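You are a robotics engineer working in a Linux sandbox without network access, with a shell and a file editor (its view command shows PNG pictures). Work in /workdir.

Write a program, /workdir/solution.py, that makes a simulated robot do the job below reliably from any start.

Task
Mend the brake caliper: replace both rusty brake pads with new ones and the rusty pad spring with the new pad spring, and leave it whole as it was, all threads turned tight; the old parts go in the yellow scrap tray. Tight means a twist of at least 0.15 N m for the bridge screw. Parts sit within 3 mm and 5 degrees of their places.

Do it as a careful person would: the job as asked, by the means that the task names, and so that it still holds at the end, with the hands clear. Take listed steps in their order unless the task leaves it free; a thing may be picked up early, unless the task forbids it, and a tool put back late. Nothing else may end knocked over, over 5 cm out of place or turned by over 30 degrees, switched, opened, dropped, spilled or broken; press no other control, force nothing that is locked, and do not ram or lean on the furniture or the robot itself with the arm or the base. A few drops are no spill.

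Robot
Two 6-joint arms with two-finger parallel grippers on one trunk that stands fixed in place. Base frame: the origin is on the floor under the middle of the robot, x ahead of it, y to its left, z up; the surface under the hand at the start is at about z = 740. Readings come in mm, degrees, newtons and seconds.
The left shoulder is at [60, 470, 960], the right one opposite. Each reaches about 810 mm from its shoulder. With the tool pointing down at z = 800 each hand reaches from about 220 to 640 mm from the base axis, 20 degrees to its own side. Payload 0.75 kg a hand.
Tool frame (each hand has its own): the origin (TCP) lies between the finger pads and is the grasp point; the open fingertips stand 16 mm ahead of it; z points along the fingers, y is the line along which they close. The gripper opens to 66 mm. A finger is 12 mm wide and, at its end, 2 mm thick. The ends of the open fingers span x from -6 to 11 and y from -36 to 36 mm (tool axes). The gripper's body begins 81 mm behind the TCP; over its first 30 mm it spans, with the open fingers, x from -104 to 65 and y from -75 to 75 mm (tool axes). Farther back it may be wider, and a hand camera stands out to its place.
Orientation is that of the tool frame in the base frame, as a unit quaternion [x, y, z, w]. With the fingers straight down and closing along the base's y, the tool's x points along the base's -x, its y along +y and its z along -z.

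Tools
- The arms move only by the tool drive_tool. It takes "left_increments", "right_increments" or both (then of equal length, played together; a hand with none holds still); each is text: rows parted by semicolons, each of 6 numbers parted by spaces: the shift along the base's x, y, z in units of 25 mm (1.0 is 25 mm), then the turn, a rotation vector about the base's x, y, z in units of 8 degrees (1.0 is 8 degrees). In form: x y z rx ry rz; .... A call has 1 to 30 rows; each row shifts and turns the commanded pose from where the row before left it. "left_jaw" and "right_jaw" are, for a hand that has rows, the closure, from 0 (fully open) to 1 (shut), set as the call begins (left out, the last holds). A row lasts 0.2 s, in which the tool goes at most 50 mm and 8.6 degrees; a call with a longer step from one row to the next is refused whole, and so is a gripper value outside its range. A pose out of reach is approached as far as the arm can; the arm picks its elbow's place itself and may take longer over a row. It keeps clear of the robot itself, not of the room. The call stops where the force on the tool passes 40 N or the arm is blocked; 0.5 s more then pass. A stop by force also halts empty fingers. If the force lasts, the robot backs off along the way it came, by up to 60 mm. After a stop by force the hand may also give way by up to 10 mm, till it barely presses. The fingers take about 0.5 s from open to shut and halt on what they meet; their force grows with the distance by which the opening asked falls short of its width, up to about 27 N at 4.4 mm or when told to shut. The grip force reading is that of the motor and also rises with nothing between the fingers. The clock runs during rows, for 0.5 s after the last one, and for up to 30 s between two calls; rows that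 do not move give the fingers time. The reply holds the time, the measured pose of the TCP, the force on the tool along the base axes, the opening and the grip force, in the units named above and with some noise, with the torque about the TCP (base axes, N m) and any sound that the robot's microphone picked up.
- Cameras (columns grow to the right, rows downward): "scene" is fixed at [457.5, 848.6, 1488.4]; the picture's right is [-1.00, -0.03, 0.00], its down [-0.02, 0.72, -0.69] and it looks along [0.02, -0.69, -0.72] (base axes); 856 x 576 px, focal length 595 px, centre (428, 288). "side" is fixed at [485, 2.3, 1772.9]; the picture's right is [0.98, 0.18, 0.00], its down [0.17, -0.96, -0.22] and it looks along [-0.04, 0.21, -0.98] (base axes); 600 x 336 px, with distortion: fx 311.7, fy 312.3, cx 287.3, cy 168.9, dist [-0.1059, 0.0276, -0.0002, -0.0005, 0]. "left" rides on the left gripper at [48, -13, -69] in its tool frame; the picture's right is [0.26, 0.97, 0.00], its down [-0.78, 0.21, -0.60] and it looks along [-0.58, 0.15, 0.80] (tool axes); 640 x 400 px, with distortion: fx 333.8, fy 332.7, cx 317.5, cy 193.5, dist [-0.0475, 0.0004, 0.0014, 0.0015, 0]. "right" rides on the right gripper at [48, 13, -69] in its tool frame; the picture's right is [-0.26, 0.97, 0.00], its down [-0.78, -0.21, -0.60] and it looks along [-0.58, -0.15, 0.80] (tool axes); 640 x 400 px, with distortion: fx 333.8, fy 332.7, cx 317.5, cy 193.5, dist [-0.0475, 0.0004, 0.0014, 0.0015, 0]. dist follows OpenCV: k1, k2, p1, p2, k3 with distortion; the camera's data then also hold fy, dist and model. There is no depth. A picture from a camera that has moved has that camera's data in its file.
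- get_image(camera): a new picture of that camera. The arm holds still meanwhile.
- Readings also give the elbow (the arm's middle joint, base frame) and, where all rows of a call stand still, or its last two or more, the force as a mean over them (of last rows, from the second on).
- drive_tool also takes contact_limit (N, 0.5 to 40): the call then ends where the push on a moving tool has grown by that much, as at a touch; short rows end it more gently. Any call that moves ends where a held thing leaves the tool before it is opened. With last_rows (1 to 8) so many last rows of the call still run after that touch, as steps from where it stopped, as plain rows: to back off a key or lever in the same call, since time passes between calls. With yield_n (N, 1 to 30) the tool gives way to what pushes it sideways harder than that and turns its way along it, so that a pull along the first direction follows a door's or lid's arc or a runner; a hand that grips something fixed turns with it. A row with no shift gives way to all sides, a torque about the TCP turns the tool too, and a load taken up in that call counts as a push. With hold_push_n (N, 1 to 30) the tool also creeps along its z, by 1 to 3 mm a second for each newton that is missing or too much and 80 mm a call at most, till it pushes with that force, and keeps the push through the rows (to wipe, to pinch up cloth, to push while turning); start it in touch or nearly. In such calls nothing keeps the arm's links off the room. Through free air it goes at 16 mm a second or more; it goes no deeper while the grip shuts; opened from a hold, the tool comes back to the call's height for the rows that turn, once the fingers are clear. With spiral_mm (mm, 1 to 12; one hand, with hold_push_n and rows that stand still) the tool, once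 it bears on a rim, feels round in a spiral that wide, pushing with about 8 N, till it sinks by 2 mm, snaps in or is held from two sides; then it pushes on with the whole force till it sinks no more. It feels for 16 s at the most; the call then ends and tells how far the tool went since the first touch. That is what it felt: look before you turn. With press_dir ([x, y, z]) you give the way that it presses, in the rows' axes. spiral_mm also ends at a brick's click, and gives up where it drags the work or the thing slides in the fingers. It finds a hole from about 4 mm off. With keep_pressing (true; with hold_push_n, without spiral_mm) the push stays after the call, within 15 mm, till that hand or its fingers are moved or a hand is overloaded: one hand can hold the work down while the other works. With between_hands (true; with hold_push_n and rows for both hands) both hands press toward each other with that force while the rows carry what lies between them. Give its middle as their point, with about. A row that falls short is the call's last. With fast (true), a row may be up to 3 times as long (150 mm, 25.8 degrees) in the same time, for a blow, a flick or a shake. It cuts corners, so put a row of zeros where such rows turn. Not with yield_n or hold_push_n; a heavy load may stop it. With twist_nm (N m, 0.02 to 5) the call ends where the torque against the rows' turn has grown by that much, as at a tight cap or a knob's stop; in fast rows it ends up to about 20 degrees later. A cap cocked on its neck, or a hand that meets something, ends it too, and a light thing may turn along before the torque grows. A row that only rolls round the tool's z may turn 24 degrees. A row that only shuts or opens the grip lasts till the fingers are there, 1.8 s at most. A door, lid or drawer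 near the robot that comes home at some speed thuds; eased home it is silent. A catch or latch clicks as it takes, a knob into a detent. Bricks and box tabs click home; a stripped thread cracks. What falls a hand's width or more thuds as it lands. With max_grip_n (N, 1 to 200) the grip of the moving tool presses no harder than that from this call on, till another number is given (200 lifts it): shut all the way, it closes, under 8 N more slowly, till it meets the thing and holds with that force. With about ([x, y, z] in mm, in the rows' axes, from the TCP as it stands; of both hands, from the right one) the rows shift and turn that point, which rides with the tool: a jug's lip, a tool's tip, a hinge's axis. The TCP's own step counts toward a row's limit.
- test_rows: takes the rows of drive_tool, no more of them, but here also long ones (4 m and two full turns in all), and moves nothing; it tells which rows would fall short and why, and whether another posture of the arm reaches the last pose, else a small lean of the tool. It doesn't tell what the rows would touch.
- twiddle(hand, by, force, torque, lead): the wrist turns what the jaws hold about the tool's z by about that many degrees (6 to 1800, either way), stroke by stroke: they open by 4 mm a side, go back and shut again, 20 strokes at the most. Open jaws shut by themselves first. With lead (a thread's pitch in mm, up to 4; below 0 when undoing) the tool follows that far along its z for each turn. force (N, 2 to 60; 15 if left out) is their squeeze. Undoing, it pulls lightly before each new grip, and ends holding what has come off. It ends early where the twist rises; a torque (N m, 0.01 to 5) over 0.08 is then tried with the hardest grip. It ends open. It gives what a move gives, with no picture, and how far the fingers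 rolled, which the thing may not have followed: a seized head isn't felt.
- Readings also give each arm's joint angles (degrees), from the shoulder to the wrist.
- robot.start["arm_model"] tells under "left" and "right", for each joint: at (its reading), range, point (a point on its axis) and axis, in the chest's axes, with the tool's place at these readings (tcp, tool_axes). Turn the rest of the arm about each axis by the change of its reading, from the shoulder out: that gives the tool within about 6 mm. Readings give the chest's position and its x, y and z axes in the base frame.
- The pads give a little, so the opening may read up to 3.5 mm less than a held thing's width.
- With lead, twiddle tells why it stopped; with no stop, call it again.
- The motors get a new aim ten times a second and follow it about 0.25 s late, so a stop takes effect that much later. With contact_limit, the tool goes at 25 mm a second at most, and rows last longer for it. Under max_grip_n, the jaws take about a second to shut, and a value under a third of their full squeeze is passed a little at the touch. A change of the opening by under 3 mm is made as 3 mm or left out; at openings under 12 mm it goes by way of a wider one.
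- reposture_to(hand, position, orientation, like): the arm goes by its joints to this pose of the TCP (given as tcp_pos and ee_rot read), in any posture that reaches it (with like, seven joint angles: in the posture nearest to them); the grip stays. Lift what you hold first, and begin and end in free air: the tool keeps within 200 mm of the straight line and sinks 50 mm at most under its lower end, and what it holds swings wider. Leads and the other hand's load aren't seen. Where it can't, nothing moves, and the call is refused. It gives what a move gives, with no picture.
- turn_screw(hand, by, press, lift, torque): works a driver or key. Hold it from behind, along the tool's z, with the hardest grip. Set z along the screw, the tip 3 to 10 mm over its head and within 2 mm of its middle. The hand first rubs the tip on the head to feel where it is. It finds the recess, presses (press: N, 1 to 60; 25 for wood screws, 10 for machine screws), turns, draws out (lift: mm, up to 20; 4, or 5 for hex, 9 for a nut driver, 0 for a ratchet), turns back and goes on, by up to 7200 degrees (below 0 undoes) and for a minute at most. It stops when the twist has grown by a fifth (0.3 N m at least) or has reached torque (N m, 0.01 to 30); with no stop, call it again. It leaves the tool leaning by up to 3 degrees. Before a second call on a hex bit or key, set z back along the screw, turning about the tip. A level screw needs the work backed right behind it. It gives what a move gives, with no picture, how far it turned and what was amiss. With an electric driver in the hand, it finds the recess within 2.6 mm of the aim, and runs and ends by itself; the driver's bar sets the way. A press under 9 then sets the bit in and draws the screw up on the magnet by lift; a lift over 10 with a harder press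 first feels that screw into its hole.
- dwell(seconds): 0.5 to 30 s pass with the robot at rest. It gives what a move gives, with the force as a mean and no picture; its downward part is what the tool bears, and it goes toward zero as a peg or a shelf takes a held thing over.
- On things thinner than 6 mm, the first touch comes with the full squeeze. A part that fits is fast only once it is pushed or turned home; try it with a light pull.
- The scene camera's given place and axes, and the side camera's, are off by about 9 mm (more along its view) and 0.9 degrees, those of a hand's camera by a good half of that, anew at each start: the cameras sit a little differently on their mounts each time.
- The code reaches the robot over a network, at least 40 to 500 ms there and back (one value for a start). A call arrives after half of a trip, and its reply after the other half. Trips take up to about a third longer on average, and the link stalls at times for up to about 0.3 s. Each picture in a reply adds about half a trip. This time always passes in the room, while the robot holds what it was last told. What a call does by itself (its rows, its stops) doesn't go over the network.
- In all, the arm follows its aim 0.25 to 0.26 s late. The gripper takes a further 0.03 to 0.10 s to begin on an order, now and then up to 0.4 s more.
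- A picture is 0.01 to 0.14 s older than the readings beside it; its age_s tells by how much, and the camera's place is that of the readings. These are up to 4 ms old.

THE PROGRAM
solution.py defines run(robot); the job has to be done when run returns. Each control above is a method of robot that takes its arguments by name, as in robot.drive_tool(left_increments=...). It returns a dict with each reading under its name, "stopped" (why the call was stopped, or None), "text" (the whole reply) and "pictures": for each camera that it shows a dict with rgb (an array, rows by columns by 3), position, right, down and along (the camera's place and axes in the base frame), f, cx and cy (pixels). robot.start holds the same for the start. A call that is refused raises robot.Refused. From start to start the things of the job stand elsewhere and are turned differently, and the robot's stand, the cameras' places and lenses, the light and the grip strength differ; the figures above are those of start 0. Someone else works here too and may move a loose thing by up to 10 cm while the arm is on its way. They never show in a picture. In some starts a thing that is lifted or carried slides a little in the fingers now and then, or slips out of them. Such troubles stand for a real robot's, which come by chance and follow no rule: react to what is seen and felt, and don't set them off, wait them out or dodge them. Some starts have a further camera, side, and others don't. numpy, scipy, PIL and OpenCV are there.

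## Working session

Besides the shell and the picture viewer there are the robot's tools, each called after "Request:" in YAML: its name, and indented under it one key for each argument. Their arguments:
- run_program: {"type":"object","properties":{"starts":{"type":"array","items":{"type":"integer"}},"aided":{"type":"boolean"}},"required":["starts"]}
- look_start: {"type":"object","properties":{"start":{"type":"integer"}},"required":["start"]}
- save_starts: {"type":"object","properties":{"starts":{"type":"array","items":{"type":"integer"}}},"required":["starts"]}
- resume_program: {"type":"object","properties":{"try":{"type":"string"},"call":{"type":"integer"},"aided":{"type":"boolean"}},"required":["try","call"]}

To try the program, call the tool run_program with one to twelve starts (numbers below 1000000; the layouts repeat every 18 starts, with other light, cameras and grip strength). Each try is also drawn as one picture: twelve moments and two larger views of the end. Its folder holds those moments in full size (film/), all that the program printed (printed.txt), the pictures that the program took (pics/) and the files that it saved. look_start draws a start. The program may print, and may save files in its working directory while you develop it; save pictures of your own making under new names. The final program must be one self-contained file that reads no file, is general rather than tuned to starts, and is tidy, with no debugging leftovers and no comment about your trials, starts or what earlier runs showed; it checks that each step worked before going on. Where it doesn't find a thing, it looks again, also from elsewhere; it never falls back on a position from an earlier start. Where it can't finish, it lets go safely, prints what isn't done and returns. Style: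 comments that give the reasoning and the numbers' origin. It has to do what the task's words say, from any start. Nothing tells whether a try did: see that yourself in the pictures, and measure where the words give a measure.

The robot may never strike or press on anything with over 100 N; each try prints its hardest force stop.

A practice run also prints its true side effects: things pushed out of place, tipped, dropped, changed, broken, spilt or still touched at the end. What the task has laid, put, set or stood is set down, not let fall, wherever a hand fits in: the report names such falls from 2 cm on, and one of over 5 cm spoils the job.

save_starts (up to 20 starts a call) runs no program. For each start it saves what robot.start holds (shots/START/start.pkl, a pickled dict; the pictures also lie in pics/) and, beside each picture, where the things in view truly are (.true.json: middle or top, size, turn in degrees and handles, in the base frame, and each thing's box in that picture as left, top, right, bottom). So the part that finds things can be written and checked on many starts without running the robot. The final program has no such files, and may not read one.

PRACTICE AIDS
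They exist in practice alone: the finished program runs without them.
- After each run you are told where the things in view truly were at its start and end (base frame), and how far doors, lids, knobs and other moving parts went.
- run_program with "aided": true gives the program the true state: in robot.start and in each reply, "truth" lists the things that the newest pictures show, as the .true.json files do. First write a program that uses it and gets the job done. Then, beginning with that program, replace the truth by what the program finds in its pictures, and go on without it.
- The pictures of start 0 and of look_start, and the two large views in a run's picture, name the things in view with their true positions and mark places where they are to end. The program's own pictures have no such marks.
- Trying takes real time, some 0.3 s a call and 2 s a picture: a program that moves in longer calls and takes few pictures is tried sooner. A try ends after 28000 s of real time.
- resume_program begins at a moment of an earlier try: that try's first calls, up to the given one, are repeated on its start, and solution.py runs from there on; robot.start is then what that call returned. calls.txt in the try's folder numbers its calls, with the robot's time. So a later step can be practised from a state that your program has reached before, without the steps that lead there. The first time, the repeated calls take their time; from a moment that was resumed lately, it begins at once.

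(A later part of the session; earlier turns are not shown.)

Request:
run_program:
  starts: [36,38,40,41,45,51,55,61]
  aided: true

```text
start 36: the program ran to its end; ended at 2247 s after 1051 calls; force stops 0; side effects: none; picture: runs/045_start36/film.png
truly, at the start (base frame, mm): new brake pad middle [498.0, -110.0, 776.0], turned -90.0 degrees; new brake pad middle [552.0, -110.0, 776.0], turned -90.0 degrees; new pad spring middle [417.0, -27.0, 746.0], turned 41.0 degrees; pad bridge middle [475.0, 150.0, 844.0], turned -90.0 degrees; bridge screw middle [475.0, 206.0, 843.0], turned -90.0 degrees; bridge screw middle [475.0, 94.0, 843.0], turned -90.0 degrees; rusty brake pad middle [456.0, 150.0, 816.0], turned -90.0 degrees; rusty brake pad middle [494.0, 150.0, 816.0], turned 90.0 degrees; rusty pad spring middle [475.0, 150.0, 836.0], turned -90.0 degrees; scrap top [485.0, 430.0, 744.0], turned -88.0 degrees; green t-handle hex key middle [320.0, -164.0, 800.0], turned -180.0 degrees; yellow scrap tray middle [485.0, 430.0, 760.0], turned -88.0 degrees
truly, at the end (base frame, mm): new brake pad middle [494.0, 149.0, 816.0], turned 90.0 degrees; new brake pad middle [456.0, 150.0, 816.0], turned -90.0 degrees; new pad spring middle [480.0, 159.0, 840.0], turned 101.0 degrees; pad bridge middle [354.0, 146.0, 748.0], turned -71.0 degrees; bridge screw middle [336.0, 200.0, 757.0], turned 62.0 degrees; rusty brake pad middle [519.0, 485.0, 776.0], turned -48.0 degrees; rusty brake pad middle [443.0, 392.0, 776.0], turned 92.0 degrees; rusty pad spring middle [520.0, 390.0, 750.0], turned -108.0 degrees; scrap top [486.0, 430.0, 744.0], turned -88.0 degrees; green t-handle hex key middle [320.0, -164.0, 800.0], turned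 -180.0 degrees; yellow scrap tray middle [486.0, 430.0, 760.0], turned -88.0 degrees
420 851s   the rusty pad slipped out of the fingers; trying again
677 1304s   the new spring let go; trying again
855 1754s   the new spring is nowhere to be seen; trying again
1032 2189s   the new spring is nowhere to be seen; trying again
1048 2227s   no hand can put the new spring on the bench; trying again
1048 2227s   no hand can put the new spring on the bench; trying again
1048 2227s   no hand can put the new spring on the bench; trying again
1048 2227s   no hand can put the new spring on the bench; trying again
1048 2227s   no hand can put the new spring on the bench; trying again
1048 2227s   no hand can put the new spring on the bench; trying again
1048 2227s   no hand can put the new spring on the bench; trying again
1048 2227s   no hand can put the new spring on the bench; trying again
1048 2227s   no hand can put the new spring on the bench; trying again
1048 2227s   no hand can put the new spring on the bench; trying again
1048 2227s   no hand can put the new spring on the bench; trying again
1048 2227s   no hand can put the new spring on the bench; trying again
1048 2227s Stopped, since no hand can put the new spring on the bench. Not done: fit the new spring; put the bridge back.
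calls 1051 pics 236 sim 2246s real 909s cpu 157s

start 38: the program ran to its end; ended at 2193 s after 913 calls; force stops 16, the hardest at 62 N; side effects: bc scrap was pushed out of place; picture: runs/045_start38/film.png
truly, at the start (base frame, mm): new brake pad middle [498.0, -210.0, 776.0], turned -90.0 degrees; new brake pad middle [552.0, -210.0, 776.0], turned -90.0 degrees; new pad spring middle [699.0, -262.0, 746.0], turned -103.0 degrees; pad bridge middle [475.0, 50.0, 844.0], turned -90.0 degrees; bridge screw middle [475.0, 106.0, 843.0], turned -90.0 degrees; bridge screw middle [475.0, -6.0, 843.0], turned -90.0 degrees; rusty brake pad middle [456.0, 50.0, 816.0], turned -90.0 degrees; rusty brake pad middle [494.0, 50.0, 816.0], turned 90.0 degrees; rusty pad spring middle [475.0, 50.0, 836.0], turned -90.0 degrees; scrap top [485.0, 330.0, 744.0], turned -88.0 degrees; green t-handle hex key middle [320.0, -264.0, 800.0], turned -180.0 degrees; yellow scrap tray middle [485.0, 330.0, 760.0], turned -88.0 degrees
truly, at the end (base frame, mm): new brake pad middle [498.0, -210.0, 776.0], turned -90.0 degrees; new brake pad middle [343.0, 447.0, 764.0], turned 130.0 degrees; new pad spring middle [699.0, -262.0, 746.0], turned -103.0 degrees; pad bridge middle [346.0, 144.0, 748.0], turned 111.0 degrees; bridge screw middle [367.0, 91.0, 756.0], turned -167.0 degrees; bridge screw middle [325.0, 198.0, 757.0], turned 79.0 degrees; rusty brake pad middle [381.0, 369.0, 776.0], turned -67.0 degrees; rusty brake pad middle [427.0, 390.0, 751.0], turned -108.0 degrees; rusty pad spring middle [423.0, 458.0, 752.0], turned -165.0 degrees; scrap top [411.0, 422.0, 744.0], turned -67.0 degrees; green t-handle hex key middle [320.0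, -264.0, 800.0], turned -180.0 degrees; yellow scrap tray middle [411.0, 422.0, 760.0], turned -67.0 degrees
orce on the tool passed its limit at 48 N (the readings are from after the stop); the commanded pose is now the measured one; trying again
875 2112s   the left arm was stopped on its way: stopped in row 8 (left hand): the force on the tool passed its limit at 50 N (the readings are from after the stop); the commanded pose is now the measured one; trying again
878 2118s   the left arm was stopped on its way: stopped in row 8 (left hand): the force on the tool passed its limit at 52 N (the readings are from after the stop); the commanded pose is now the measured one; trying again
881 2125s   the left arm was stopped on its way: stopped in row 9 (left hand): the force on the tool passed its limit at 58 N (the readings are from after the stop); the commanded pose is now the measured one; trying again
884 2132s   the left arm was stopped on its way: stopped in row 9 (left hand): the force on the tool passed its limit at 52 N (the readings are from after the stop); the commanded pose is now the measured one; trying again
887 2138s   the left arm was stopped on its way: stopped in row 8 (left hand): the force on the tool passed its limit at 52 N (the readings are from after the stop); the commanded pose is now the measured one; trying again
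890 2144s   the left arm was stopped on its way: stopped in row 8 (left hand): the force on the tool passed its limit at 54 N (the readings are from after the stop); the commanded pose is now the measured one; trying again
893 2151s   the left arm was stopped on its way: stopped in row 8 (left hand): the force on the tool passed its limit at 48 N (the readings are from after the stop); the commanded pose is now the measured one; trying again
896 2157s   the left arm was stopped on its way: stopped in row 8 (left hand): the force on the tool passed its limit at 53 N (the readings are from after the stop); the commanded pose is now the measured one; trying again
899 2163s Stopped, since the left arm was stopped on its way: stopped in row 8 (left hand): the force on the tool passed its limit at 52 N (the readings are from after the stop); the commanded pose is now the measured one. Not done: fit the first new pad; fit the second new pad; fit the new spring; put the bridge back.
902 2169s   the left arm was stopped on its way: stopped in row 8 (left hand): the force on the tool passed its limit at 62 N (the readings are from after the stop); the commanded pose is now the measured one
calls 913 pics 160 sim 2193s real 793s cpu 86s

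start 40: the program ran to its end; ended at 2136 s after 1018 calls; force stops 0; side effects: bc worn0 was dropped, not set down; picture: runs/045_start40/film.png
truly, at the start (base frame, mm): new brake pad middle [498.0, -210.0, 776.0], turned -90.0 degrees; new brake pad middle [552.0, -210.0, 776.0], turned -90.0 degrees; new pad spring middle [430.0, -100.0, 746.0], turned 155.0 degrees; pad bridge middle [475.0, 50.0, 844.0], turned -90.0 degrees; bridge screw middle [475.0, 106.0, 843.0], turned -90.0 degrees; bridge screw middle [475.0, -6.0, 843.0], turned -90.0 degrees; rusty brake pad middle [456.0, 50.0, 816.0], turned -90.0 degrees; rusty brake pad middle [494.0, 50.0, 816.0], turned 90.0 degrees; rusty pad spring middle [475.0, 50.0, 836.0], turned -90.0 degrees; scrap top [485.0, 330.0, 744.0], turned -88.0 degrees; green t-handle hex key middle [320.0, -264.0, 800.0], turned -180.0 degrees; yellow scrap tray middle [485.0, 330.0, 760.0], turned -88.0 degrees
truly, at the end (base frame, mm): new brake pad middle [493.0, 49.0, 816.0], turned 90.0 degrees; new brake pad middle [457.0, 49.0, 816.0], turned -90.0 degrees; new pad spring middle [476.0, 49.0, 836.0], turned -90.0 degrees; pad bridge middle [475.0, 50.0, 844.0], turned -90.0 degrees; bridge screw middle [474.0, 104.0, 855.0], turned 9.0 degrees; bridge screw middle [475.0, -6.0, 851.0], turned -63.0 degrees; rusty brake pad middle [523.0, 393.0, 753.0], turned -168.0 degrees; rusty brake pad middle [439.0, 298.0, 776.0], turned -88.0 degrees; rusty pad spring middle [518.0, 351.0, 751.0], turned -113.0 degrees; scrap top [486.0, 334.0, 744.0], turned -89.0 degrees; green t-handle hex key middle [320.0, -264.0, 800.0], turned -180.0 degrees; yellow scrap tray middle [486.0, 334.0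, 760.0], turned -89.0 degrees
448 1002s   the rusty spring let go; trying again
522 1157s   the rusty pad let go; trying again
549 1221s   the rusty pad is not where it was; trying again
660 1461s   the left arm cannot reach [464.  44. 916.]; trying again
687 1504s   the new pad let go; trying again
775 1666s   the new pad let go; trying again
807 1730s   the new pad let go; trying again
1015 2124s Not done: the rusty pad fell into the tray and was left as it lay.
calls 1018 pics 185 sim 2136s real 825s cpu 106s

start 41: the program ran to its end; ended at 1866 s after 1005 calls; force stops 0; side effects: none; picture: runs/045_start41/film.png
truly, at the start (base frame, mm): new brake pad middle [498.0, -310.0, 776.0], turned -90.0 degrees; new brake pad middle [552.0, -310.0, 776.0], turned -90.0 degrees; new pad spring middle [435.0, -272.0, 746.0], turned 76.0 degrees; pad bridge middle [475.0, -50.0, 844.0], turned -90.0 degrees; bridge screw middle [475.0, 6.0, 843.0], turned -90.0 degrees; bridge screw middle [475.0, -106.0, 843.0], turned -90.0 degrees; rusty brake pad middle [456.0, -50.0, 816.0], turned -90.0 degrees; rusty brake pad middle [494.0, -50.0, 816.0], turned 90.0 degrees; rusty pad spring middle [475.0, -50.0, 836.0], turned -90.0 degrees; scrap top [485.0, 230.0, 744.0], turned -88.0 degrees; green t-handle hex key middle [320.0, -364.0, 800.0], turned -180.0 degrees; yellow scrap tray middle [485.0, 230.0, 760.0], turned -88.0 degrees
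truly, at the end (base frame, mm): new brake pad middle [494.0, -49.0, 816.0], turned 90.0 degrees; new brake pad middle [457.0, -50.0, 816.0], turned -90.0 degrees; new pad spring middle [475.0, -50.0, 836.0], turned 90.0 degrees; pad bridge middle [475.0, -50.0, 844.0], turned -90.0 degrees; bridge screw middle [476.0, 8.0, 855.0], turned -59.0 degrees; bridge screw middle [477.0, -104.0, 855.0], turned 26.0 degrees; rusty brake pad middle [438.0, 229.0, 776.0], turned 92.0 degrees; rusty brake pad middle [503.0, 194.0, 776.0], turned 152.0 degrees; rusty pad spring middle [517.0, 269.0, 750.0], turned -107.0 degrees; scrap top [485.0, 230.0, 744.0], turned -88.0 degrees; green t-handle hex key middle [320.0, -364.0, 800.0], turned -180.0 degrees; yellow scrap tray middle [485.0, 230.0, 760.0], turned -88.0 degrees
461 905s   the rusty spring let go; trying again
591 1155s   the rusty pad let go; trying again
692 1339s   the new pad let go; trying again
722 1395s   the new pad let go; trying again
761 1463s   the new pad let go; trying again
1002 1854s The caliper is mended.
calls 1005 pics 175 sim 1866s real 747s cpu 91s

start 45: the program ran to its end; ended at 1598 s after 841 calls; force stops 0; side effects: none; picture: runs/045_start45/film.png
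truly, at the start (base frame, mm): new brake pad middle [548.0, -360.0, 776.0], turned -90.0 degrees; new brake pad middle [602.0, -360.0, 776.0], turned -90.0 degrees; new pad spring middle [412.0, -190.0, 746.0], turned 88.0 degrees; pad bridge middle [525.0, -100.0, 844.0], turned -90.0 degrees; bridge screw middle [525.0, -44.0, 843.0], turned -90.0 degrees; bridge screw middle [525.0, -156.0, 843.0], turned -90.0 degrees; rusty brake pad middle [506.0, -100.0, 816.0], turned -90.0 degrees; rusty brake pad middle [544.0, -100.0, 816.0], turned 90.0 degrees; rusty pad spring middle [525.0, -100.0, 836.0], turned -90.0 degrees; scrap top [535.0, 180.0, 744.0], turned -88.0 degrees; green t-handle hex key middle [370.0, -414.0, 800.0], turned -180.0 degrees; yellow scrap tray middle [535.0, 180.0, 760.0], turned -88.0 degrees
truly, at the end (base frame, mm): new brake pad middle [544.0, -99.0, 816.0], turned 90.0 degrees; new brake pad middle [506.0, -100.0, 816.0], turned -90.0 degrees; new pad spring middle [527.0, -98.0, 836.0], turned 90.0 degrees; pad bridge middle [525.0, -99.0, 844.0], turned -90.0 degrees; bridge screw middle [525.0, -44.0, 851.0], turned -27.0 degrees; bridge screw middle [525.0, -156.0, 851.0], turned 155.0 degrees; rusty brake pad middle [567.0, 218.0, 776.0], turned -68.0 degrees; rusty brake pad middle [521.0, 143.0, 776.0], turned 172.0 degrees; rusty pad spring middle [502.0, 215.0, 750.0], turned 92.0 degrees; scrap top [535.0, 180.0, 744.0], turned -88.0 degrees; green t-handle hex key middle [370.0, -414.0, 800.0], turned -180.0 degrees
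549 1089s   the rusty pad let go; trying again
649 1282s   the new pad let go; trying again
838 1587s The caliper is mended.
calls 841 pics 145 sim 1598s real 626s cpu 72s

start 51: the program ran to its end; ended at 4500 s after 1920 calls; force stops 0; side effects: bc spring is still touched; picture: runs/045_start51/film.png
truly, at the start (base frame, mm): new brake pad middle [548.0, -160.0, 776.0], turned -90.0 degrees; new brake pad middle [602.0, -160.0, 776.0], turned -90.0 degrees; new pad spring middle [456.0, -286.0, 746.0], turned 57.0 degrees; pad bridge middle [525.0, 100.0, 844.0], turned -90.0 degrees; bridge screw middle [525.0, 156.0, 843.0], turned -90.0 degrees; bridge screw middle [525.0, 44.0, 843.0], turned -90.0 degrees; rusty brake pad middle [506.0, 100.0, 816.0], turned -90.0 degrees; rusty brake pad middle [544.0, 100.0, 816.0], turned 90.0 degrees; rusty pad spring middle [525.0, 100.0, 836.0], turned -90.0 degrees; scrap top [535.0, 380.0, 744.0], turned -88.0 degrees; yellow scrap tray middle [535.0, 380.0, 760.0], turned -88.0 degrees
truly, at the end (base frame, mm): new brake pad middle [507.0, 99.0, 816.0], turned -90.0 degrees; new brake pad middle [544.0, 99.0, 816.0], turned 90.0 degrees; new pad spring middle [365.0, -26.0, 759.0], turned -170.0 degrees; pad bridge middle [392.0, 153.0, 748.0], turned 90.0 degrees; bridge screw middle [391.0, 98.0, 757.0], turned -164.0 degrees; bridge screw middle [390.0, 210.0, 756.0], turned 29.0 degrees; rusty brake pad middle [491.0, 342.0, 776.0], turned 92.0 degrees; rusty brake pad middle [501.0, 432.0, 776.0], turned 53.0 degrees; rusty pad spring middle [571.0, 344.0, 750.0], turned -108.0 degrees; scrap top [535.0, 380.0, 744.0], turned -88.0 degrees; green t-handle hex key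 middle [370.0, -214.0, 800.0], turned -180.0 degrees; yellow scrap tray middle [535.0, 380.0, 760.0], turned -88.0 degrees
418 907s   the rusty spring let go; trying again
559 1174s   the new pad let go; trying again
596 1236s   the new pad slipped out of the fingers; trying again
683 1410s   the new pad let go; trying again
838 1710s   the new spring is not where it was; trying again
954 1972s   the new spring slipped out of the fingers; trying again
977 2023s   the new spring is not where it was; trying again
1012 2096s   the new spring let go; trying again
1050 2185s   the new spring slipped out of the fingers; trying again
1252 2717s   the new spring is nowhere to be seen; trying again
1441 3221s   the new spring is nowhere to be seen; trying again
1667 3829s   the new spring is nowhere to be seen; trying again
1864 4365s   the new spring is nowhere to be seen; trying again
 line 946, in glide
    return self.follow(self.path_through(poses), touching)
           ~~~~~~~~~~~^^^^^^^^^^^^^^^^^^^^^^^^^^^^^^^^^^^^
  File "solution.py", line 932, in follow
    return self.drive(aims, rest=rest)
           ~~~~~~~~~~^^^^^^^^^^^^^^^^^
  File "solution.py", line 2551, in _slippy
    return _drive0(self, aims, jaw, rest)
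  File "solution.py", line 2453, in g
    r = f(self, *a, **k)
  File "solution.py", line 904, in drive
    reply = self.robot.drive_tool(**options)
  File "solution.py", line 2420, in g
    if _S['time'] > LIMIT: raise RuntimeError('harness time limit')
                           ^^^^^^^^^^^^^^^^^^^^^^^^^^^^^^^^^^^^^^^^
RuntimeError: harness time limit

calls 1921 pics 447 sim 4500s real 1659s cpu 321s

start 55: the program ran to its end; ended at 1752 s after 948 calls; force stops 1, the hardest at 40 N; side effects: none; picture: runs/045_start55/film.png
truly, at the start (base frame, mm): new brake pad middle [498.0, -410.0, 776.0], turned -90.0 degrees; new brake pad middle [552.0, -410.0, 776.0], turned -90.0 degrees; new pad spring middle [593.0, -133.0, 746.0], turned -68.0 degrees; pad bridge middle [475.0, -150.0, 844.0], turned -90.0 degrees; bridge screw middle [475.0, -94.0, 843.0], turned -90.0 degrees; bridge screw middle [475.0, -206.0, 843.0], turned -90.0 degrees; rusty brake pad middle [456.0, -150.0, 816.0], turned -90.0 degrees; rusty brake pad middle [494.0, -150.0, 816.0], turned 90.0 degrees; rusty pad spring middle [475.0, -150.0, 836.0], turned -90.0 degrees; scrap top [485.0, 130.0, 744.0], turned -88.0 degrees; yellow scrap tray middle [485.0, 130.0, 760.0], turned -88.0 degrees; green t-handle hex key middle [320.0, -464.0, 800.0], turned -180.0 degrees
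truly, at the end (base frame, mm): new brake pad middle [457.0, -150.0, 816.0], turned -90.0 degrees; new brake pad middle [493.0, -150.0, 816.0], turned 90.0 degrees; new pad spring middle [476.0, -148.0, 836.0], turned 90.0 degrees; pad bridge middle [475.0, -150.0, 844.0], turned -90.0 degrees; bridge screw middle [475.0, -94.0, 851.0], turned -18.0 degrees; bridge screw middle [475.0, -206.0, 851.0], turned 48.0 degrees; rusty brake pad middle [500.0, 198.0, 776.0], turned -8.0 degrees; rusty brake pad middle [438.0, 92.0, 776.0], turned 92.0 degrees; rusty pad spring middle [518.0, 114.0, 750.0], turned -68.0 degrees; scrap top [485.0, 130.0, 744.0], turned -88.0 degrees; green t-handle hex key middle [320.0, -464.0, 800.0], turned -180.0 degrees
344 724s   the rusty spring let go; trying again
406 850s   the rusty spring let go; trying again
452 931s   the rusty spring is not where it was; trying again
499 1022s   the rusty spring let go; trying again
538 1087s   the rusty spring let go; trying again
676 1322s   the rusty pad let go; trying again
946 1743s The caliper is mended.
calls 948 pics 190 sim 1752s real 743s cpu 120s

start 61: the program ran to its end; ended at 2355 s after 1122 calls; force stops 0; side effects: none; picture: runs/045_start61/film.png
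truly, at the start (base frame, mm): new brake pad middle [498.0, -210.0, 776.0], turned -90.0 degrees; new brake pad middle [552.0, -210.0, 776.0], turned -90.0 degrees; new pad spring middle [375.0, 91.0, 746.0], turned 59.0 degrees; pad bridge middle [475.0, 50.0, 844.0], turned -90.0 degrees; bridge screw middle [475.0, 106.0, 843.0], turned -90.0 degrees; bridge screw middle [475.0, -6.0, 843.0], turned -90.0 degrees; rusty brake pad middle [456.0, 50.0, 816.0], turned -90.0 degrees; rusty brake pad middle [494.0, 50.0, 816.0], turned 90.0 degrees; rusty pad spring middle [475.0, 50.0, 836.0], turned -90.0 degrees; scrap top [485.0, 330.0, 744.0], turned -88.0 degrees; green t-handle hex key middle [320.0, -264.0, 800.0], turned -180.0 degrees; yellow scrap tray middle [485.0, 330.0, 760.0], turned -88.0 degrees
truly, at the end (base frame, mm): new brake pad middle [494.0, 49.0, 816.0], turned 90.0 degrees; new brake pad middle [457.0, 49.0, 816.0], turned -90.0 degrees; new pad spring middle [477.0, 48.0, 836.0], turned 90.0 degrees; pad bridge middle [475.0, 50.0, 844.0], turned -90.0 degrees; bridge screw middle [475.0, -6.0, 851.0], turned -177.0 degrees; rusty brake pad middle [536.0, 296.0, 776.0], turned -88.0 degrees; rusty brake pad middle [516.0, 385.0, 776.0], turned -48.0 degrees; rusty pad spring middle [454.0, 328.0, 750.0], turned -108.0 degrees; scrap top [485.0, 330.0, 744.0], turned -88.0 degrees; green t-handle hex key middle [320.0, -264.0, 800.0], turned -180.0 degrees; yellow scrap tray middle [485.0, 330.0, 760.0], turned -88.0 degrees
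490 1080s   the rusty pad let go; trying again
625 1365s   the new pad let go; trying again
690 1504s   the new pad let go; trying again
723 1576s   the new pad let go; trying again
752 1640s   the new pad is not where it was; trying again
811 1770s   the new pad let go; trying again
1068 2255s   the bridge does not sit down; trying again
1119 2342s The caliper is mended.
calls 1122 pics 208 sim 2355s real 877s cpu 101s
```

```bash
cd /workdir && ls && wc -l src/*.py && cat src/j_job.py
```

```text
__pycache__
an1.py
an2.py
an3.py
an4.py
an5.py
an6.py
bd.sh
build.sh
cal0.pkl
cal1.pkl
carry.py
d3
dev.py
drv.py
ed.py
finger.pkl
fv.py
kin.py
layouts.py
lg.py
lib0.py
m1.txt
m2.txt
m_boss.py
m_cal.py
m_cal2.py
m_finger.py
m_kin.py
m_rack.py
m_spring.py
m_steel.py
m_tray.py
meas.py
mk.sh
mock.py
mon.txt
mont.py
old
pics
pl6.py
plot.py
runs
s014.pkl
s015.pkl
s016.pkl
sag.py
shots
shv.py
solution.py
src
src_025
st1.py
start0
summ.py
t1.py
t2.py
t_dbg.py
t_drv.py
t_ends.py
t_flip.py
t_flip2.py
t_h2.py
t_hand.py
t_holes.py
t_hunt.py
t_n2.py
t_niche.py
t_reach.py
t_reach2.py
t_refit.py
t_room.py
t_tmp.py
trs.py
trs2.py
tru.py
trv.sh
tw.py
v
wv.py
wv2.py
x1.py
x2.py
x3.py
x4.py
x5.py
x6.py
x7.py
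x8.py
x_carry.py
x_common.py
x_dev.py
x_drop.py
x_flip.py
x_slip.py
x_tw.py
zoom.py
   114 src/a_geom.py
    93 src/b_shape.py
   145 src/c_parts.py
   388 src/d_see.py
   253 src/e_arm.py
   135 src/f_cell.py
   263 src/g_move.py
   371 src/h_hand.py
   193 src/i_screw.py
   446 src/j_job.py
  2401 total


# ---------------------------------------------------------------------------------------------
# The job.
# ---------------------------------------------------------------------------------------------

def make_pad(name, plate):
    # The tab is 4.7 thick and stands 12 mm over the deck; the fingertips stop 2.5 mm above that.
    grips = pinches((-4.65, 0, 22.5), EX, 4.5, 10)
    # A pad that lies flat can be stood up by the edges of its tab, or only moved by its body.
    makeshifts = [*all_round([(-4.65, 0, 21), (-4.65, 0, 24)], EY, 27.5, 12, 1),
                  *all_round([(-4.65, 0, 26)], EX, 4.5, 10, 1),
                  *all_round([(0, y, z) for y in (-30, 0, 30) for z in (-22, 3)], EX, 13.5, 12, 2),
                  *all_round([(x, y, -9) for x in (-3, 3) for y in (-25, 25)], EZ, 45.4, 12, 3)]
    return Part(name, pad_shape(plate), plate, 360, 64, grips, makeshifts,
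                [(rot_y(90), 25), (rot_y(-90), 30)])


def make_spring(name, paint):
    # By the sides of its hump; across its ends only if it cannot be reached otherwise.
    grips = pinches((0, 0, 3.5), EY, 20, 10) + pinches((0, 0, 4), EX, 37.3, 10, 4)
    # A skew grip turns the spring square to the fingers as they shut.
    makeshifts = [grip for axis, width, skews in ((EY, 20, (0, 15, -15, 28, -28, 40, -40)), (EX, 37.3, (0, 20, -20)))
                  for skew in skews for slant in (-16, -8, 0, 8, 16) for along in ((-10, 0, 10) if width == 20 else (0,))
                  for grip in pinches(rot_z(90) @ axis * along + EZ * 3, rot_z(skew) @ axis, width,
                                      12 + (skew / 11) ** 2, 1 + abs(skew) / 10 + (slant / 7) ** 2 + width // 30, slant)]
    makeshifts += [*all_round([(0, -9, 6), (0, 9, 6)], EX, 37.3, 10, 2),
                   *all_round([(x, 0, z) for x in (-12, 12) for z in (8, 11)], EY, 18.5, 12, 2),
                   *all_round([(0, -29, .4), (0, 29, .4)], EX, 37.3, 10, 3, (8, 5), 15)]
    # From its back it is taken by one wing and turned until it stands on the other, past upright;
    # let go, it tips over the right way up.
    tilts = [(rot_x(side * angle), angle / 3) for angle in (25, 45, 60, 67, 74) for side in (1, -1)]
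    return Part(name, spring_shape(paint), paint, 180, 28, grips, makeshifts, [*tilts, (rot_x(180), 50)])


def make_bridge():
    return Part("bridge", bridge_shape(), YELLOW, 180, 30, pinches((0, 0, 9.5), EX, 25.2, 7),
                all_round([(0, y, 12) for y in (-25, 0, 25)], EX, 25.2, 10, 1))


PAD_SEATS = [pose((side * PAD_SEAT, 0, PAD_HEIGHT), rot_z(90 + 90 * side)) for side in (-1, 1)]
SPRING_SEATS = [pose((0, 0, SPRING_SEAT), rot_z(yaw)) for yaw in (0, 180)]
BRIDGE_SEATS = [pose((0, 0, DECK), rot_z(yaw)) for yaw in (0, 180)]
RACK_SLOTS = [pose((x, 0, 36)) for x in (-27, 27)]
SCREW_SEATS = [pose((0, side * SCREW_SPAN, HEAD_SEAT)) for side in (1, -1)]


class Job(Handler):
    def __init__(self, robot):
        self.caliper = Thing("caliper", caliper_shape(), RED, resting(0, 180))
        self.rack = Thing("rack", rack_shape(), BLUE, resting(0, 180))
        self.key = Thing("hex key", key_shape(), GREEN, resting(0, 360))
        self.tray = Thing("scrap tray", tray_shape(), YELLOW, resting(0, 180))
        self.bridge = make_bridge()
        self.screws = [Thing(which + " screw", screw_shape()) for which in ("first", "second")]
        self.old_pads = [make_pad("rusty pad", RUST) for _ in range(2)]
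        self.new_pads = [make_pad("new pad", BLUE) for _ in range(2)]
        self.old_spring, self.new_spring = make_spring("rusty spring", RUST), make_spring("new spring", STEEL)
        self.unsure, self.bridge_stuck, self.retakes = [], False, 6
        for parts, seats in (([self.bridge], BRIDGE_SEATS), ([self.old_spring, self.new_spring], SPRING_SEATS),
                             (self.old_pads + self.new_pads, PAD_SEATS)):
            for part in parts:
                part.niches += [(self.caliper, seat) for seat in seats]
        for pad in self.new_pads:
            pad.niches += [(self.rack, slot @ pose(rotation=rot_z(yaw))) for slot in RACK_SLOTS for yaw in (0, 180)]
        super().__init__(robot, [self.caliper, self.rack, self.key, self.tray, self.bridge, *self.screws,
                                 *self.old_pads, *self.new_pads, self.old_spring, self.new_spring])

    def steps(self):
        first, second = self.screws
        return [("find the parts", self.survey),
                ("undo the first screw", lambda: Spinner(self, first).undo()),
                ("undo the second screw", lambda: Spinner(self, second).undo()),
                ("take off the bridge", self.remove_bridge),
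                ("scrap the rusty spring", lambda: self.scrap(self.old_spring)),
                ("scrap the first rusty pad", lambda: self.scrap(self.old_pads[0])),
                ("scrap the second rusty pad", lambda: self.scrap(self.old_pads[1])),
                ("fit the first new pad", lambda: self.fit_pad(1)),
                ("fit the second new pad", lambda: self.fit_pad(2)),
                ("fit the new spring", self.fit_spring),
                ("put the bridge back", self.fit_bridge),
                ("drop the first screw into its hole", lambda: Spinner(self, first).centre()),
                ("drop the second screw into its hole", lambda: Spinner(self, second).centre()),
                ("tighten the first screw", lambda: self.tighten(first)),
                ("tighten the second screw", lambda: self.tighten(second))]

    def attempt(self, step):
        """Runs a step. After a mishap it frees the hand and begins that step again."""
        for tries_left in range(15, -1, -1):
            try:
                self.free_hand()
                return step()
            except Trouble as trouble:
                if isinstance(trouble, Lost):
                    self.forget(trouble.thing)
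                if not tries_left:
                    raise
                print("  %s; trying again" % trouble)

    def free_hand(self):
        """Sets down what the hand holds, or draws it back from what it is at."""
        arm = self.busy
        if arm and arm.held:
            self.put_aside(arm)
        elif arm and self.room(arm.place(), arm.gap, self.scenery()) < 5:
            arm.open_to(max(arm.gap, 20))
            arm.glide(backed(arm.place(), 30), 5)

    def let_down(self):
        """The last resort for a held part: straight down onto whatever is below, and let go."""
        arm = self.busy
        if arm and arm.held:
            for _ in range(25):
                if arm.lower(raised(arm.place(), -12), 6, presses=(2,)) > 6:
                    break
            self.release(arm, None, arm.held.place(), spread(5, 5))

    def withdraw(self):
        """Leaves the hands empty and clear of the work, however the job has ended."""
        for action in (self.free_hand, self.let_down, lambda: self.use(None)):
            try:
                action()
            except Trouble as trouble:
                print("  %s" % trouble)

    def need(self, thing):
        """Looks for a thing unless its place is known."""
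        fallen = isinstance(thing, Part) and thing.last is not None
        if not (thing.known() or (fallen and self.locate(thing)) or self.find(thing, 6 if fallen else 30)):
            raise Trouble("the %s is nowhere to be seen" % thing.name)

    def locate(self, part):
        """Finds a part that has fallen or been moved, whichever way up and wherever it has come to rest."""
        part.doubted = True
        for point in islice(self.leads(part), 5):
            # What shows in the tray may be other scrap that has toppled, so it is tried last.
            for place in sorted(self.whereabouts(part, point), key=self.in_tray):
                self.lay(part, place)
                if sum(self.inspect(part, 190, bearing) for bearing in (-50, 50)) > .8:
                    return True
                if part.base is self.tray and part.paint == RUST:
                    return True
                self.put(part, None, None, SURE)
        return False

    def lay(self, part, place):
        """Believes a part at a pose: in or on a fixture that it touches, else on the bench."""
        touched = [base for base in (self.caliper, self.rack)
                   if base.shape.clearance(carry(inv(base.place()) @ place, part.shape.spots)).min() < 3]
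        base = self.tray if self.in_tray(place) else touched[0] if touched else None
        flat = level(place, [rest for rest, _ in part.stances])
        if base:
            self.put(part, base, inv(base.place()) @ place, spread(2, 3))
        elif abs(place - flat)[2, 3] < 4 and angle_between(place[2, :3], flat[2, :3]) < 6:
            self.put(part, None, flat, upright_doubt(flat, 2, 2) + spread(.4, 1))
        else:
            self.put(part, None, place, spread(2, 3))

    def in_tray(self, place):
        return self.tray.known() and (abs(carry(inv(self.tray.place()), place[:3, 3])) < (72, 97, 55)).all()

    def seated(self, part, seats):
        """Whether a part sits within the task's 3 mm and 5 degrees, less what the pictures may err."""
        if part.base is not self.caliper:
            return False
        misses = [change_between(seat, part.on(self.caliper)) for seat in seats]
        return any(norm(miss[:3]) < 2.7 and norm(miss[3:]) < 4.3 for miss in misses)

    def survey(self):
        for arm in self.arms:
            self.learn_fingers(Picture(self.robot.start["pictures"][arm.side]), arm)
        for arm in self.arms:
            self.go(arm, PARKED)
        for part, seat in [(self.bridge, BRIDGE_SEATS[0]), *zip(self.screws, SCREW_SEATS),
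                           *zip(self.old_pads, PAD_SEATS), (self.old_spring, SPRING_SEATS[0])]:
            self.put(part, self.caliper, seat, SURE)
        self.need(self.caliper)
        # Views from several sides tell each arm's joint errors apart.
        for arm in sorted(self.arms, key=lambda each: each is not self.busy):
            seen = [self.inspect(self.caliper, distance, bearing, [arm], [self.bridge])
                    for distance, bearing in ((300, 0), (230, -70), (200, 70), (180, 140), (180, -130))]
            if np.count_nonzero(seen) < 2:
                raise Lost(self.caliper, "does not show to the %s hand" % arm.side)
        for pad, slot in zip(self.new_pads, RACK_SLOTS):
            self.put(pad, self.rack, slot, SURE)
        self.need(self.rack)
        self.sort_out(self.rack, self.new_pads, 200, spread(.4, .4), spread((.7, 1.5, .5), 1))
        # The key is only kept clear of. Its block is as grey as the bench; two holes show which way it runs.
        if self.key.known() or self.find(self.key, tries=8):
            self.sort_out(self.key, [self.key], 270, standing(2, 4), standing(2, 3))
            self.inspect(self.key, 270)
        self.need(self.new_spring)
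        self.need(self.tray)
        self.floor = BENCH

    def sort_out(self, fixture, things, distance, play, doubt):
        """Tells which way round things stand that look much alike either way, by which outline fits better."""
        agreed = np.zeros((len(things), 2))
        for bearing in (-60, 60):
            self.inspect(fixture, distance, bearing)
            arm = self.busy
            picture = self.snap(arm)
            for k, flip in np.ndindex(agreed.shape):
                thing, place = things[k], things[k].place() @ pose(rotation=rot_z(180 * flip))
                agreed[k, flip] += fit(picture, arm.camera(), [(thing.shape, place)], self.scenery(arm, [thing]),
                                       play, place[:3, 3]).count
        for thing, flip in zip(things, agreed.argmax(1)):
            self.put(thing, thing.base, thing.local @ motion(thing.errors) @ pose(rotation=rot_z(180 * flip)), doubt)

    def take(self, part, places, lift, care=1., extra=0.):
        """Gets a part into a hand that can bring it to one of the places, by way of the bench if need be."""
        for _ in range(6):
            self.need(part)
            cost, arm, grip, relay = self.plan(part, places, lift, care, extra)
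            if np.isinf(cost):
                self.bring_out(part)
                continue
            self.pick(arm, part, grip)
            if relay is None:
                return arm
            self.set_down(arm, None, relay)
        raise Trouble("no good grip on the " + part.name)

    def remove_bridge(self):
        """The loose screws hang in the bridge and go with it."""
        self.need(self.bridge)
        if self.bridge_stuck and self.seated(self.bridge, BRIDGE_SEATS):
            # It did not come off before, so a screw may still be in its thread.
            self.seat_screws()
            for screw in self.screws:
                Spinner(self, screw).undo()
        self.bridge_stuck = False
        if self.bridge.base is self.caliper:
            self.hang_screws(SCREW_FREE)
            places = self.bench_places(self.bridge)
            way = norm(places[:, :3, 3] - self.caliper.place()[:3, 3], axis=1) / 200
            # The middle of the bench is the only part that both arms reach; it is kept free.
            extra = way + 3 * (abs(places[:, 1, 3]) < 130)
            try:
                arm = self.take(self.bridge, places, 25, extra=extra)
            except Stuck:
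                self.bridge_stuck = True
                raise
            self.hang_screws(0)
            self.set_down(arm, None, self.best_place(arm, places, 25, extra))
        self.hang_screws(9)

    def hang_screws(self, rise):
        for screw, seat in zip(self.screws, SCREW_SEATS):
            self.put(screw, self.bridge, raised(seat, rise - DECK), SURE)

    def tray_places(self, part, strays=()):
        """Poses on the tray's floor, 12 mm from its wall, and a cost for each: scrap goes near the wall,
        which leaves room for the rest, and keeps 15 mm from other scrap."""
        spots = np.array([pose((x, y, TRAY_FLOOR - BENCH), rot_z(yaw)) for x in range(-48, 49, 16)
                          for y in range(-72, 73, 18) for yaw in range(0, 360, 20)])
        places = np.concatenate([spots @ flat for flat in part.flats])
        points = np.array([carry(place, part.shape.spots[::8])[:, :2] for place in places])
        inside = (abs(points) < (63, 88)).all((1, 2))
        taken = np.vstack([[1000, 0, 0], *strays, *(carry(other.on(self.tray), other.shape.spots[::3])
                                                    for other in self.things
                                                    if other.base is self.tray and other is not part)])
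        crowding = (1 - KDTree(taken[:, :2]).query(points[inside])[0].min(1) / 15).clip(0)
        return self.tray.place() @ places[inside], 30 * crowding + .5 - abs(places[inside, 0, 3]) / 100

    def check_tray(self, picture, arm):
        """From too near for its outline, the tray's paint has to show where it should, or it is looked
        for anew. Returns points on its floor where scrap lies that has been moved or has toppled."""
        rays = picture.rays(picture.grid.reshape(-1, 2))
        paints = first_hit(arm.camera(), rays, self.scenery(arm))[1].reshape(picture.grid.shape[:2])
        yellow, rusty = picture.paint[[YELLOW, RUST], 2::4, 2::4] > .5
        expected, plain = paints == YELLOW, ~rusty & ~np.isin(paints, (RUST, DIM))
        if (expected & yellow & plain).sum() < .7 * ((expected | yellow) & plain).sum():
            self.forget(self.tray)
            self.need(self.tray)
            return ()
        rays = rays[ndimage.binary_erosion(expected & rusty, iterations=2).ravel()]
        return carry(inv(self.tray.place()), on_plane(arm.camera(), rays, BENCH + TRAY_FLOOR + 3))

    def scrap(self, part):
        self.need(self.tray)
        self.need(part)
        if part.base is self.tray and not part.dropped:
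            return
        if not self.inspect(self.tray, 300):
            raise Lost(self.tray, "is not where it was")
        places, extra = self.tray_places(part)
        if part.base is self.tray:
            # It fell in, and may lean on the wall or on other scrap: it is laid down like the rest.
            self.retakes -= 1
            if self.retakes < 0 or np.isinf(self.plan(part, places, 50)[0]):
                return self.unsure.append("the %s fell into the tray and was left as it lay" % part.name)
        arm = self.take(part, places, 50, extra=extra)
        place = self.best_place(arm, places, 50, extra)
        self.travel(arm, self.carrying(arm, raised(place, 50)))
        places, extra = self.tray_places(part, self.check_tray(self.check_hold(arm, self.tray), arm))
        place = self.best_place(arm, places, 50, extra + norm(places - place, axis=(1, 2)) / 100)
        self.set_down(arm, self.tray, inv(self.tray.place()) @ place)

    def fit_pad(self, count):
        """Sees to it that so many new pads are seated."""
        for pad in self.new_pads:
            self.need(pad)
        pads = [pad for pad in self.new_pads if not self.seated(pad, PAD_SEATS)]
        if len(pads) <= 2 - count:
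            return
        places = self.caliper.place() @ np.array(
            [seat for seat in PAD_SEATS if not any(self.seated(pad, [seat]) for pad in self.new_pads)])
        # A pad that has gone astray comes first; else the pairing that strains the arms least.
        pads.sort(key=lambda pad: (pad.base is not self.caliper, pad.base is self.rack))
        if len(pads) == 2 and pads[0].base is self.rack:
            costs = [sum(self.plan(pad, place[None], pad.draw, 2)[0] for pad, place in zip(order, places))
                     for order in (pads, pads[::-1])]
            pads, places = pads[::1 if costs[0] < costs[1] else -1], places[:1]
        arm = self.take(pads[0], places, pads[0].draw, 2)
        seat = self.hover(arm, places, 70)
        # The window is 2 mm longer than the pad; the slot beside the disc 1.5 mm wider.
        out = EX * np.sign(seat[0, 3])
        self.corner_first(arm, seat, EY, 41, 52, 10, [
            (6, -4.5, -3.5 * out, 1), (-7, -4.5, -3.5 * out, 1), (-7, 4.5, 3 * out, 1), (-10, 5.5, 3 * out, .3),
            (-16, 3.5, 3 * out, 0), (-30, 1, 3 * out, 0), (-48, 0, out, 0)])
        self.seat(arm, seat)

    def fit_spring(self):
        self.need(self.new_spring)
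        if self.seated(self.new_spring, SPRING_SEATS):
            return
        places = self.caliper.place() @ np.array(SPRING_SEATS)
        arm = self.take(self.new_spring, places, 28, 2)
        seat = self.hover(arm, places, 35)
        # It passes between the tabs, 18 mm above its seat, with 1.8 mm to spare on either side.
        self.corner_first(arm, seat, EX, 19, 18, 15, [
            (5, -3.5, ORIGIN, 1), (-5, -3.5, ORIGIN, 1), (-5, 4, ORIGIN, 1), (-9, 3.5, ORIGIN, 0)])
        arm.settle(self.carrying(arm, raised(self.caliper.place() @ seat, 9)), 1, 2)
        self.seat(arm, seat)

    def hover(self, arm, places, height):
        """Brings the held part over the seat that suits its grip, by way of a place from which both
        show well. Returns that seat in the caliper's axes."""
        seat = inv(self.caliper.place()) @ self.best_place(arm, places, height)
        for back in (45, 0):
            tool = backed(self.carrying(arm, raised(self.caliper.place() @ seat, height)), back)
            if arm.joints_for(tool) is not None:
                self.travel(arm, tool)
                self.check_hold(arm, self.caliper)
        self.best_place(arm, self.caliper.place() @ seat[None], height)     # it may have slid on the way
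        return seat

    def corner_first(self, arm, seat, along, half, rim, tilt, stages):
        """Enters a close opening with one lower corner, then slides to that end and levels out.

        The arm's aim scatters by more than the play, but a tilted part has several mm of it.
        Each stage gives that corner's height over the rim, its shift toward its own end, a
        further shift, and the share of the tilt that is left. All is in the caliper's axes."""
        def tool(end, height, shift, aside, tilted):
            corner = seat[:3, 3] + end * half + bottom
            local = turned(seat, np.cross(EZ, end) * tilt * tilted, corner)
            return self.carrying(arm, self.caliper.place() @ shifted(local, end * shift + aside + EZ * (rim + height)))

        bottom = EZ * arm.held.shape.corners[:, 2].min()
        ends = sorted((along, -along), key=lambda each: arm.strain(tool(each, *stages[0])))
        if arm.strain(tool(ends[1], *stages[0])) > 6:
            ends[1] = ends[0]
        for end in (ends[0], ends[0], ends[1]):
            arm.glide(tool(end, *stages[0]), 5)
            arm.settle(tool(end, *stages[0]), 1.2, 2, carry(arm.held.on(arm), bottom))
            self.check_hold(arm, self.caliper)
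            lowest = carry(arm.held.on(arm), bottom)
            arm.settle(tool(end, *stages[0]), 1.2, 2, lowest)
            if all(arm.lower(tool(end, *stage), 2.5, lowest, (0, 3)) < 3.5 for stage in stages[1:]):
                return
            arm.glide(raised(arm.place(), arm.miss(tool(end, *stages[0]))[2] + 10), 4)
            self.check_hold(arm, self.caliper)
        raise Trouble("the %s does not go into the caliper" % arm.held.name)

    def seat(self, arm, seat):
        """Lowers the part until it bears."""
        part = arm.held
        high = arm.lower(self.carrying(arm, self.caliper.place() @ seat), 1)
        if high > 5:
            arm.glide(raised(arm.place(), part.draw), 4)
            raise Trouble("the %s does not reach its seat" % part.name)
        self.leave_in(arm, seat)

    def leave_in(self, arm, seat):
        """Lets the part go, and measures how it sits."""
        part = arm.held
        self.release(arm, self.caliper, seat, spread(1.5, 2.5))
        if not sum([self.sees(arm, part, .3), self.inspect(part, 170, 60, [arm])]):
            raise Lost(part, "does not show in its seat")
        if not self.seated(part, [seat]):
            raise Trouble("the %s sits askew" % part.name)

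    def fit_bridge(self):
        self.need(self.bridge)
        if self.seated(self.bridge, BRIDGE_SEATS):
            return self.seat_screws()
        places = self.caliper.place() @ np.array(BRIDGE_SEATS)
        if not (self.bridge.doubted or self.inspect(self.bridge, 170, 90)):
            raise Lost(self.bridge, "is not where it was")
        arm = self.take(self.bridge, places, 30, 2)
        self.hang_screws(0)
        seat = self.hover(arm, places, 30)

        def tool(height, shift=ORIGIN):
            return self.carrying(arm, shifted(self.caliper.place() @ seat, shift + EZ * height))

        arm.approach(tool(16), 4, .8, 1.5)
        high = arm.lower(tool(0), 1.5, presses=(2, 4))
        # Its hollow feet go over bushes 4 mm high; on top of them it circles until it drops.
        for radius in (1.5, 3, 4.5):
            for angle in range(0, 360, 90):
                if high > 2:
                    arm.follow(arm.path_through([tool(-3, rot_z(angle + more) @ EX * radius)
                                                 for more in (22, 45, 67, 90)]), touching=True)
                    high = -arm.miss(tool(0))[2]
        if high > 2:
            arm.glide(tool(30), 4)
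            raise Trouble("the bridge does not sit down")
        self.hang_screws(SCREW_FREE)
        self.leave_in(arm, seat)
        self.seat_screws()

    def seat_screws(self):
        """The bushes hold the bridge to 0.5 mm, and its screws stand loose on their threads."""
        self.put(self.bridge, self.caliper, BRIDGE_SEATS[0], spread(.5, .5))
        for screw, place in zip(self.screws, SCREW_SEATS):
            self.put(screw, self.caliper, raised(place, SCREW_FREE), spread(.3, 1))

    def tighten(self, screw):
        if not Spinner(self, screw).tighten():
            self.unsure.append("the twist on the %s read too low" % screw.name)


def run(robot):
    job = Job(robot)
    steps = job.steps()
    try:
        while steps:
            print(steps[0][0])
            job.attempt(steps[0][1])
            steps.pop(0)
        print("Not done: %s." % "; ".join(job.unsure) if job.unsure else "The caliper is mended.")
    except Trouble as trouble:
        print("Stopped, since %s. Not done: %s." % (trouble, "; ".join(name for name, _ in steps)))
    job.withdraw()
```

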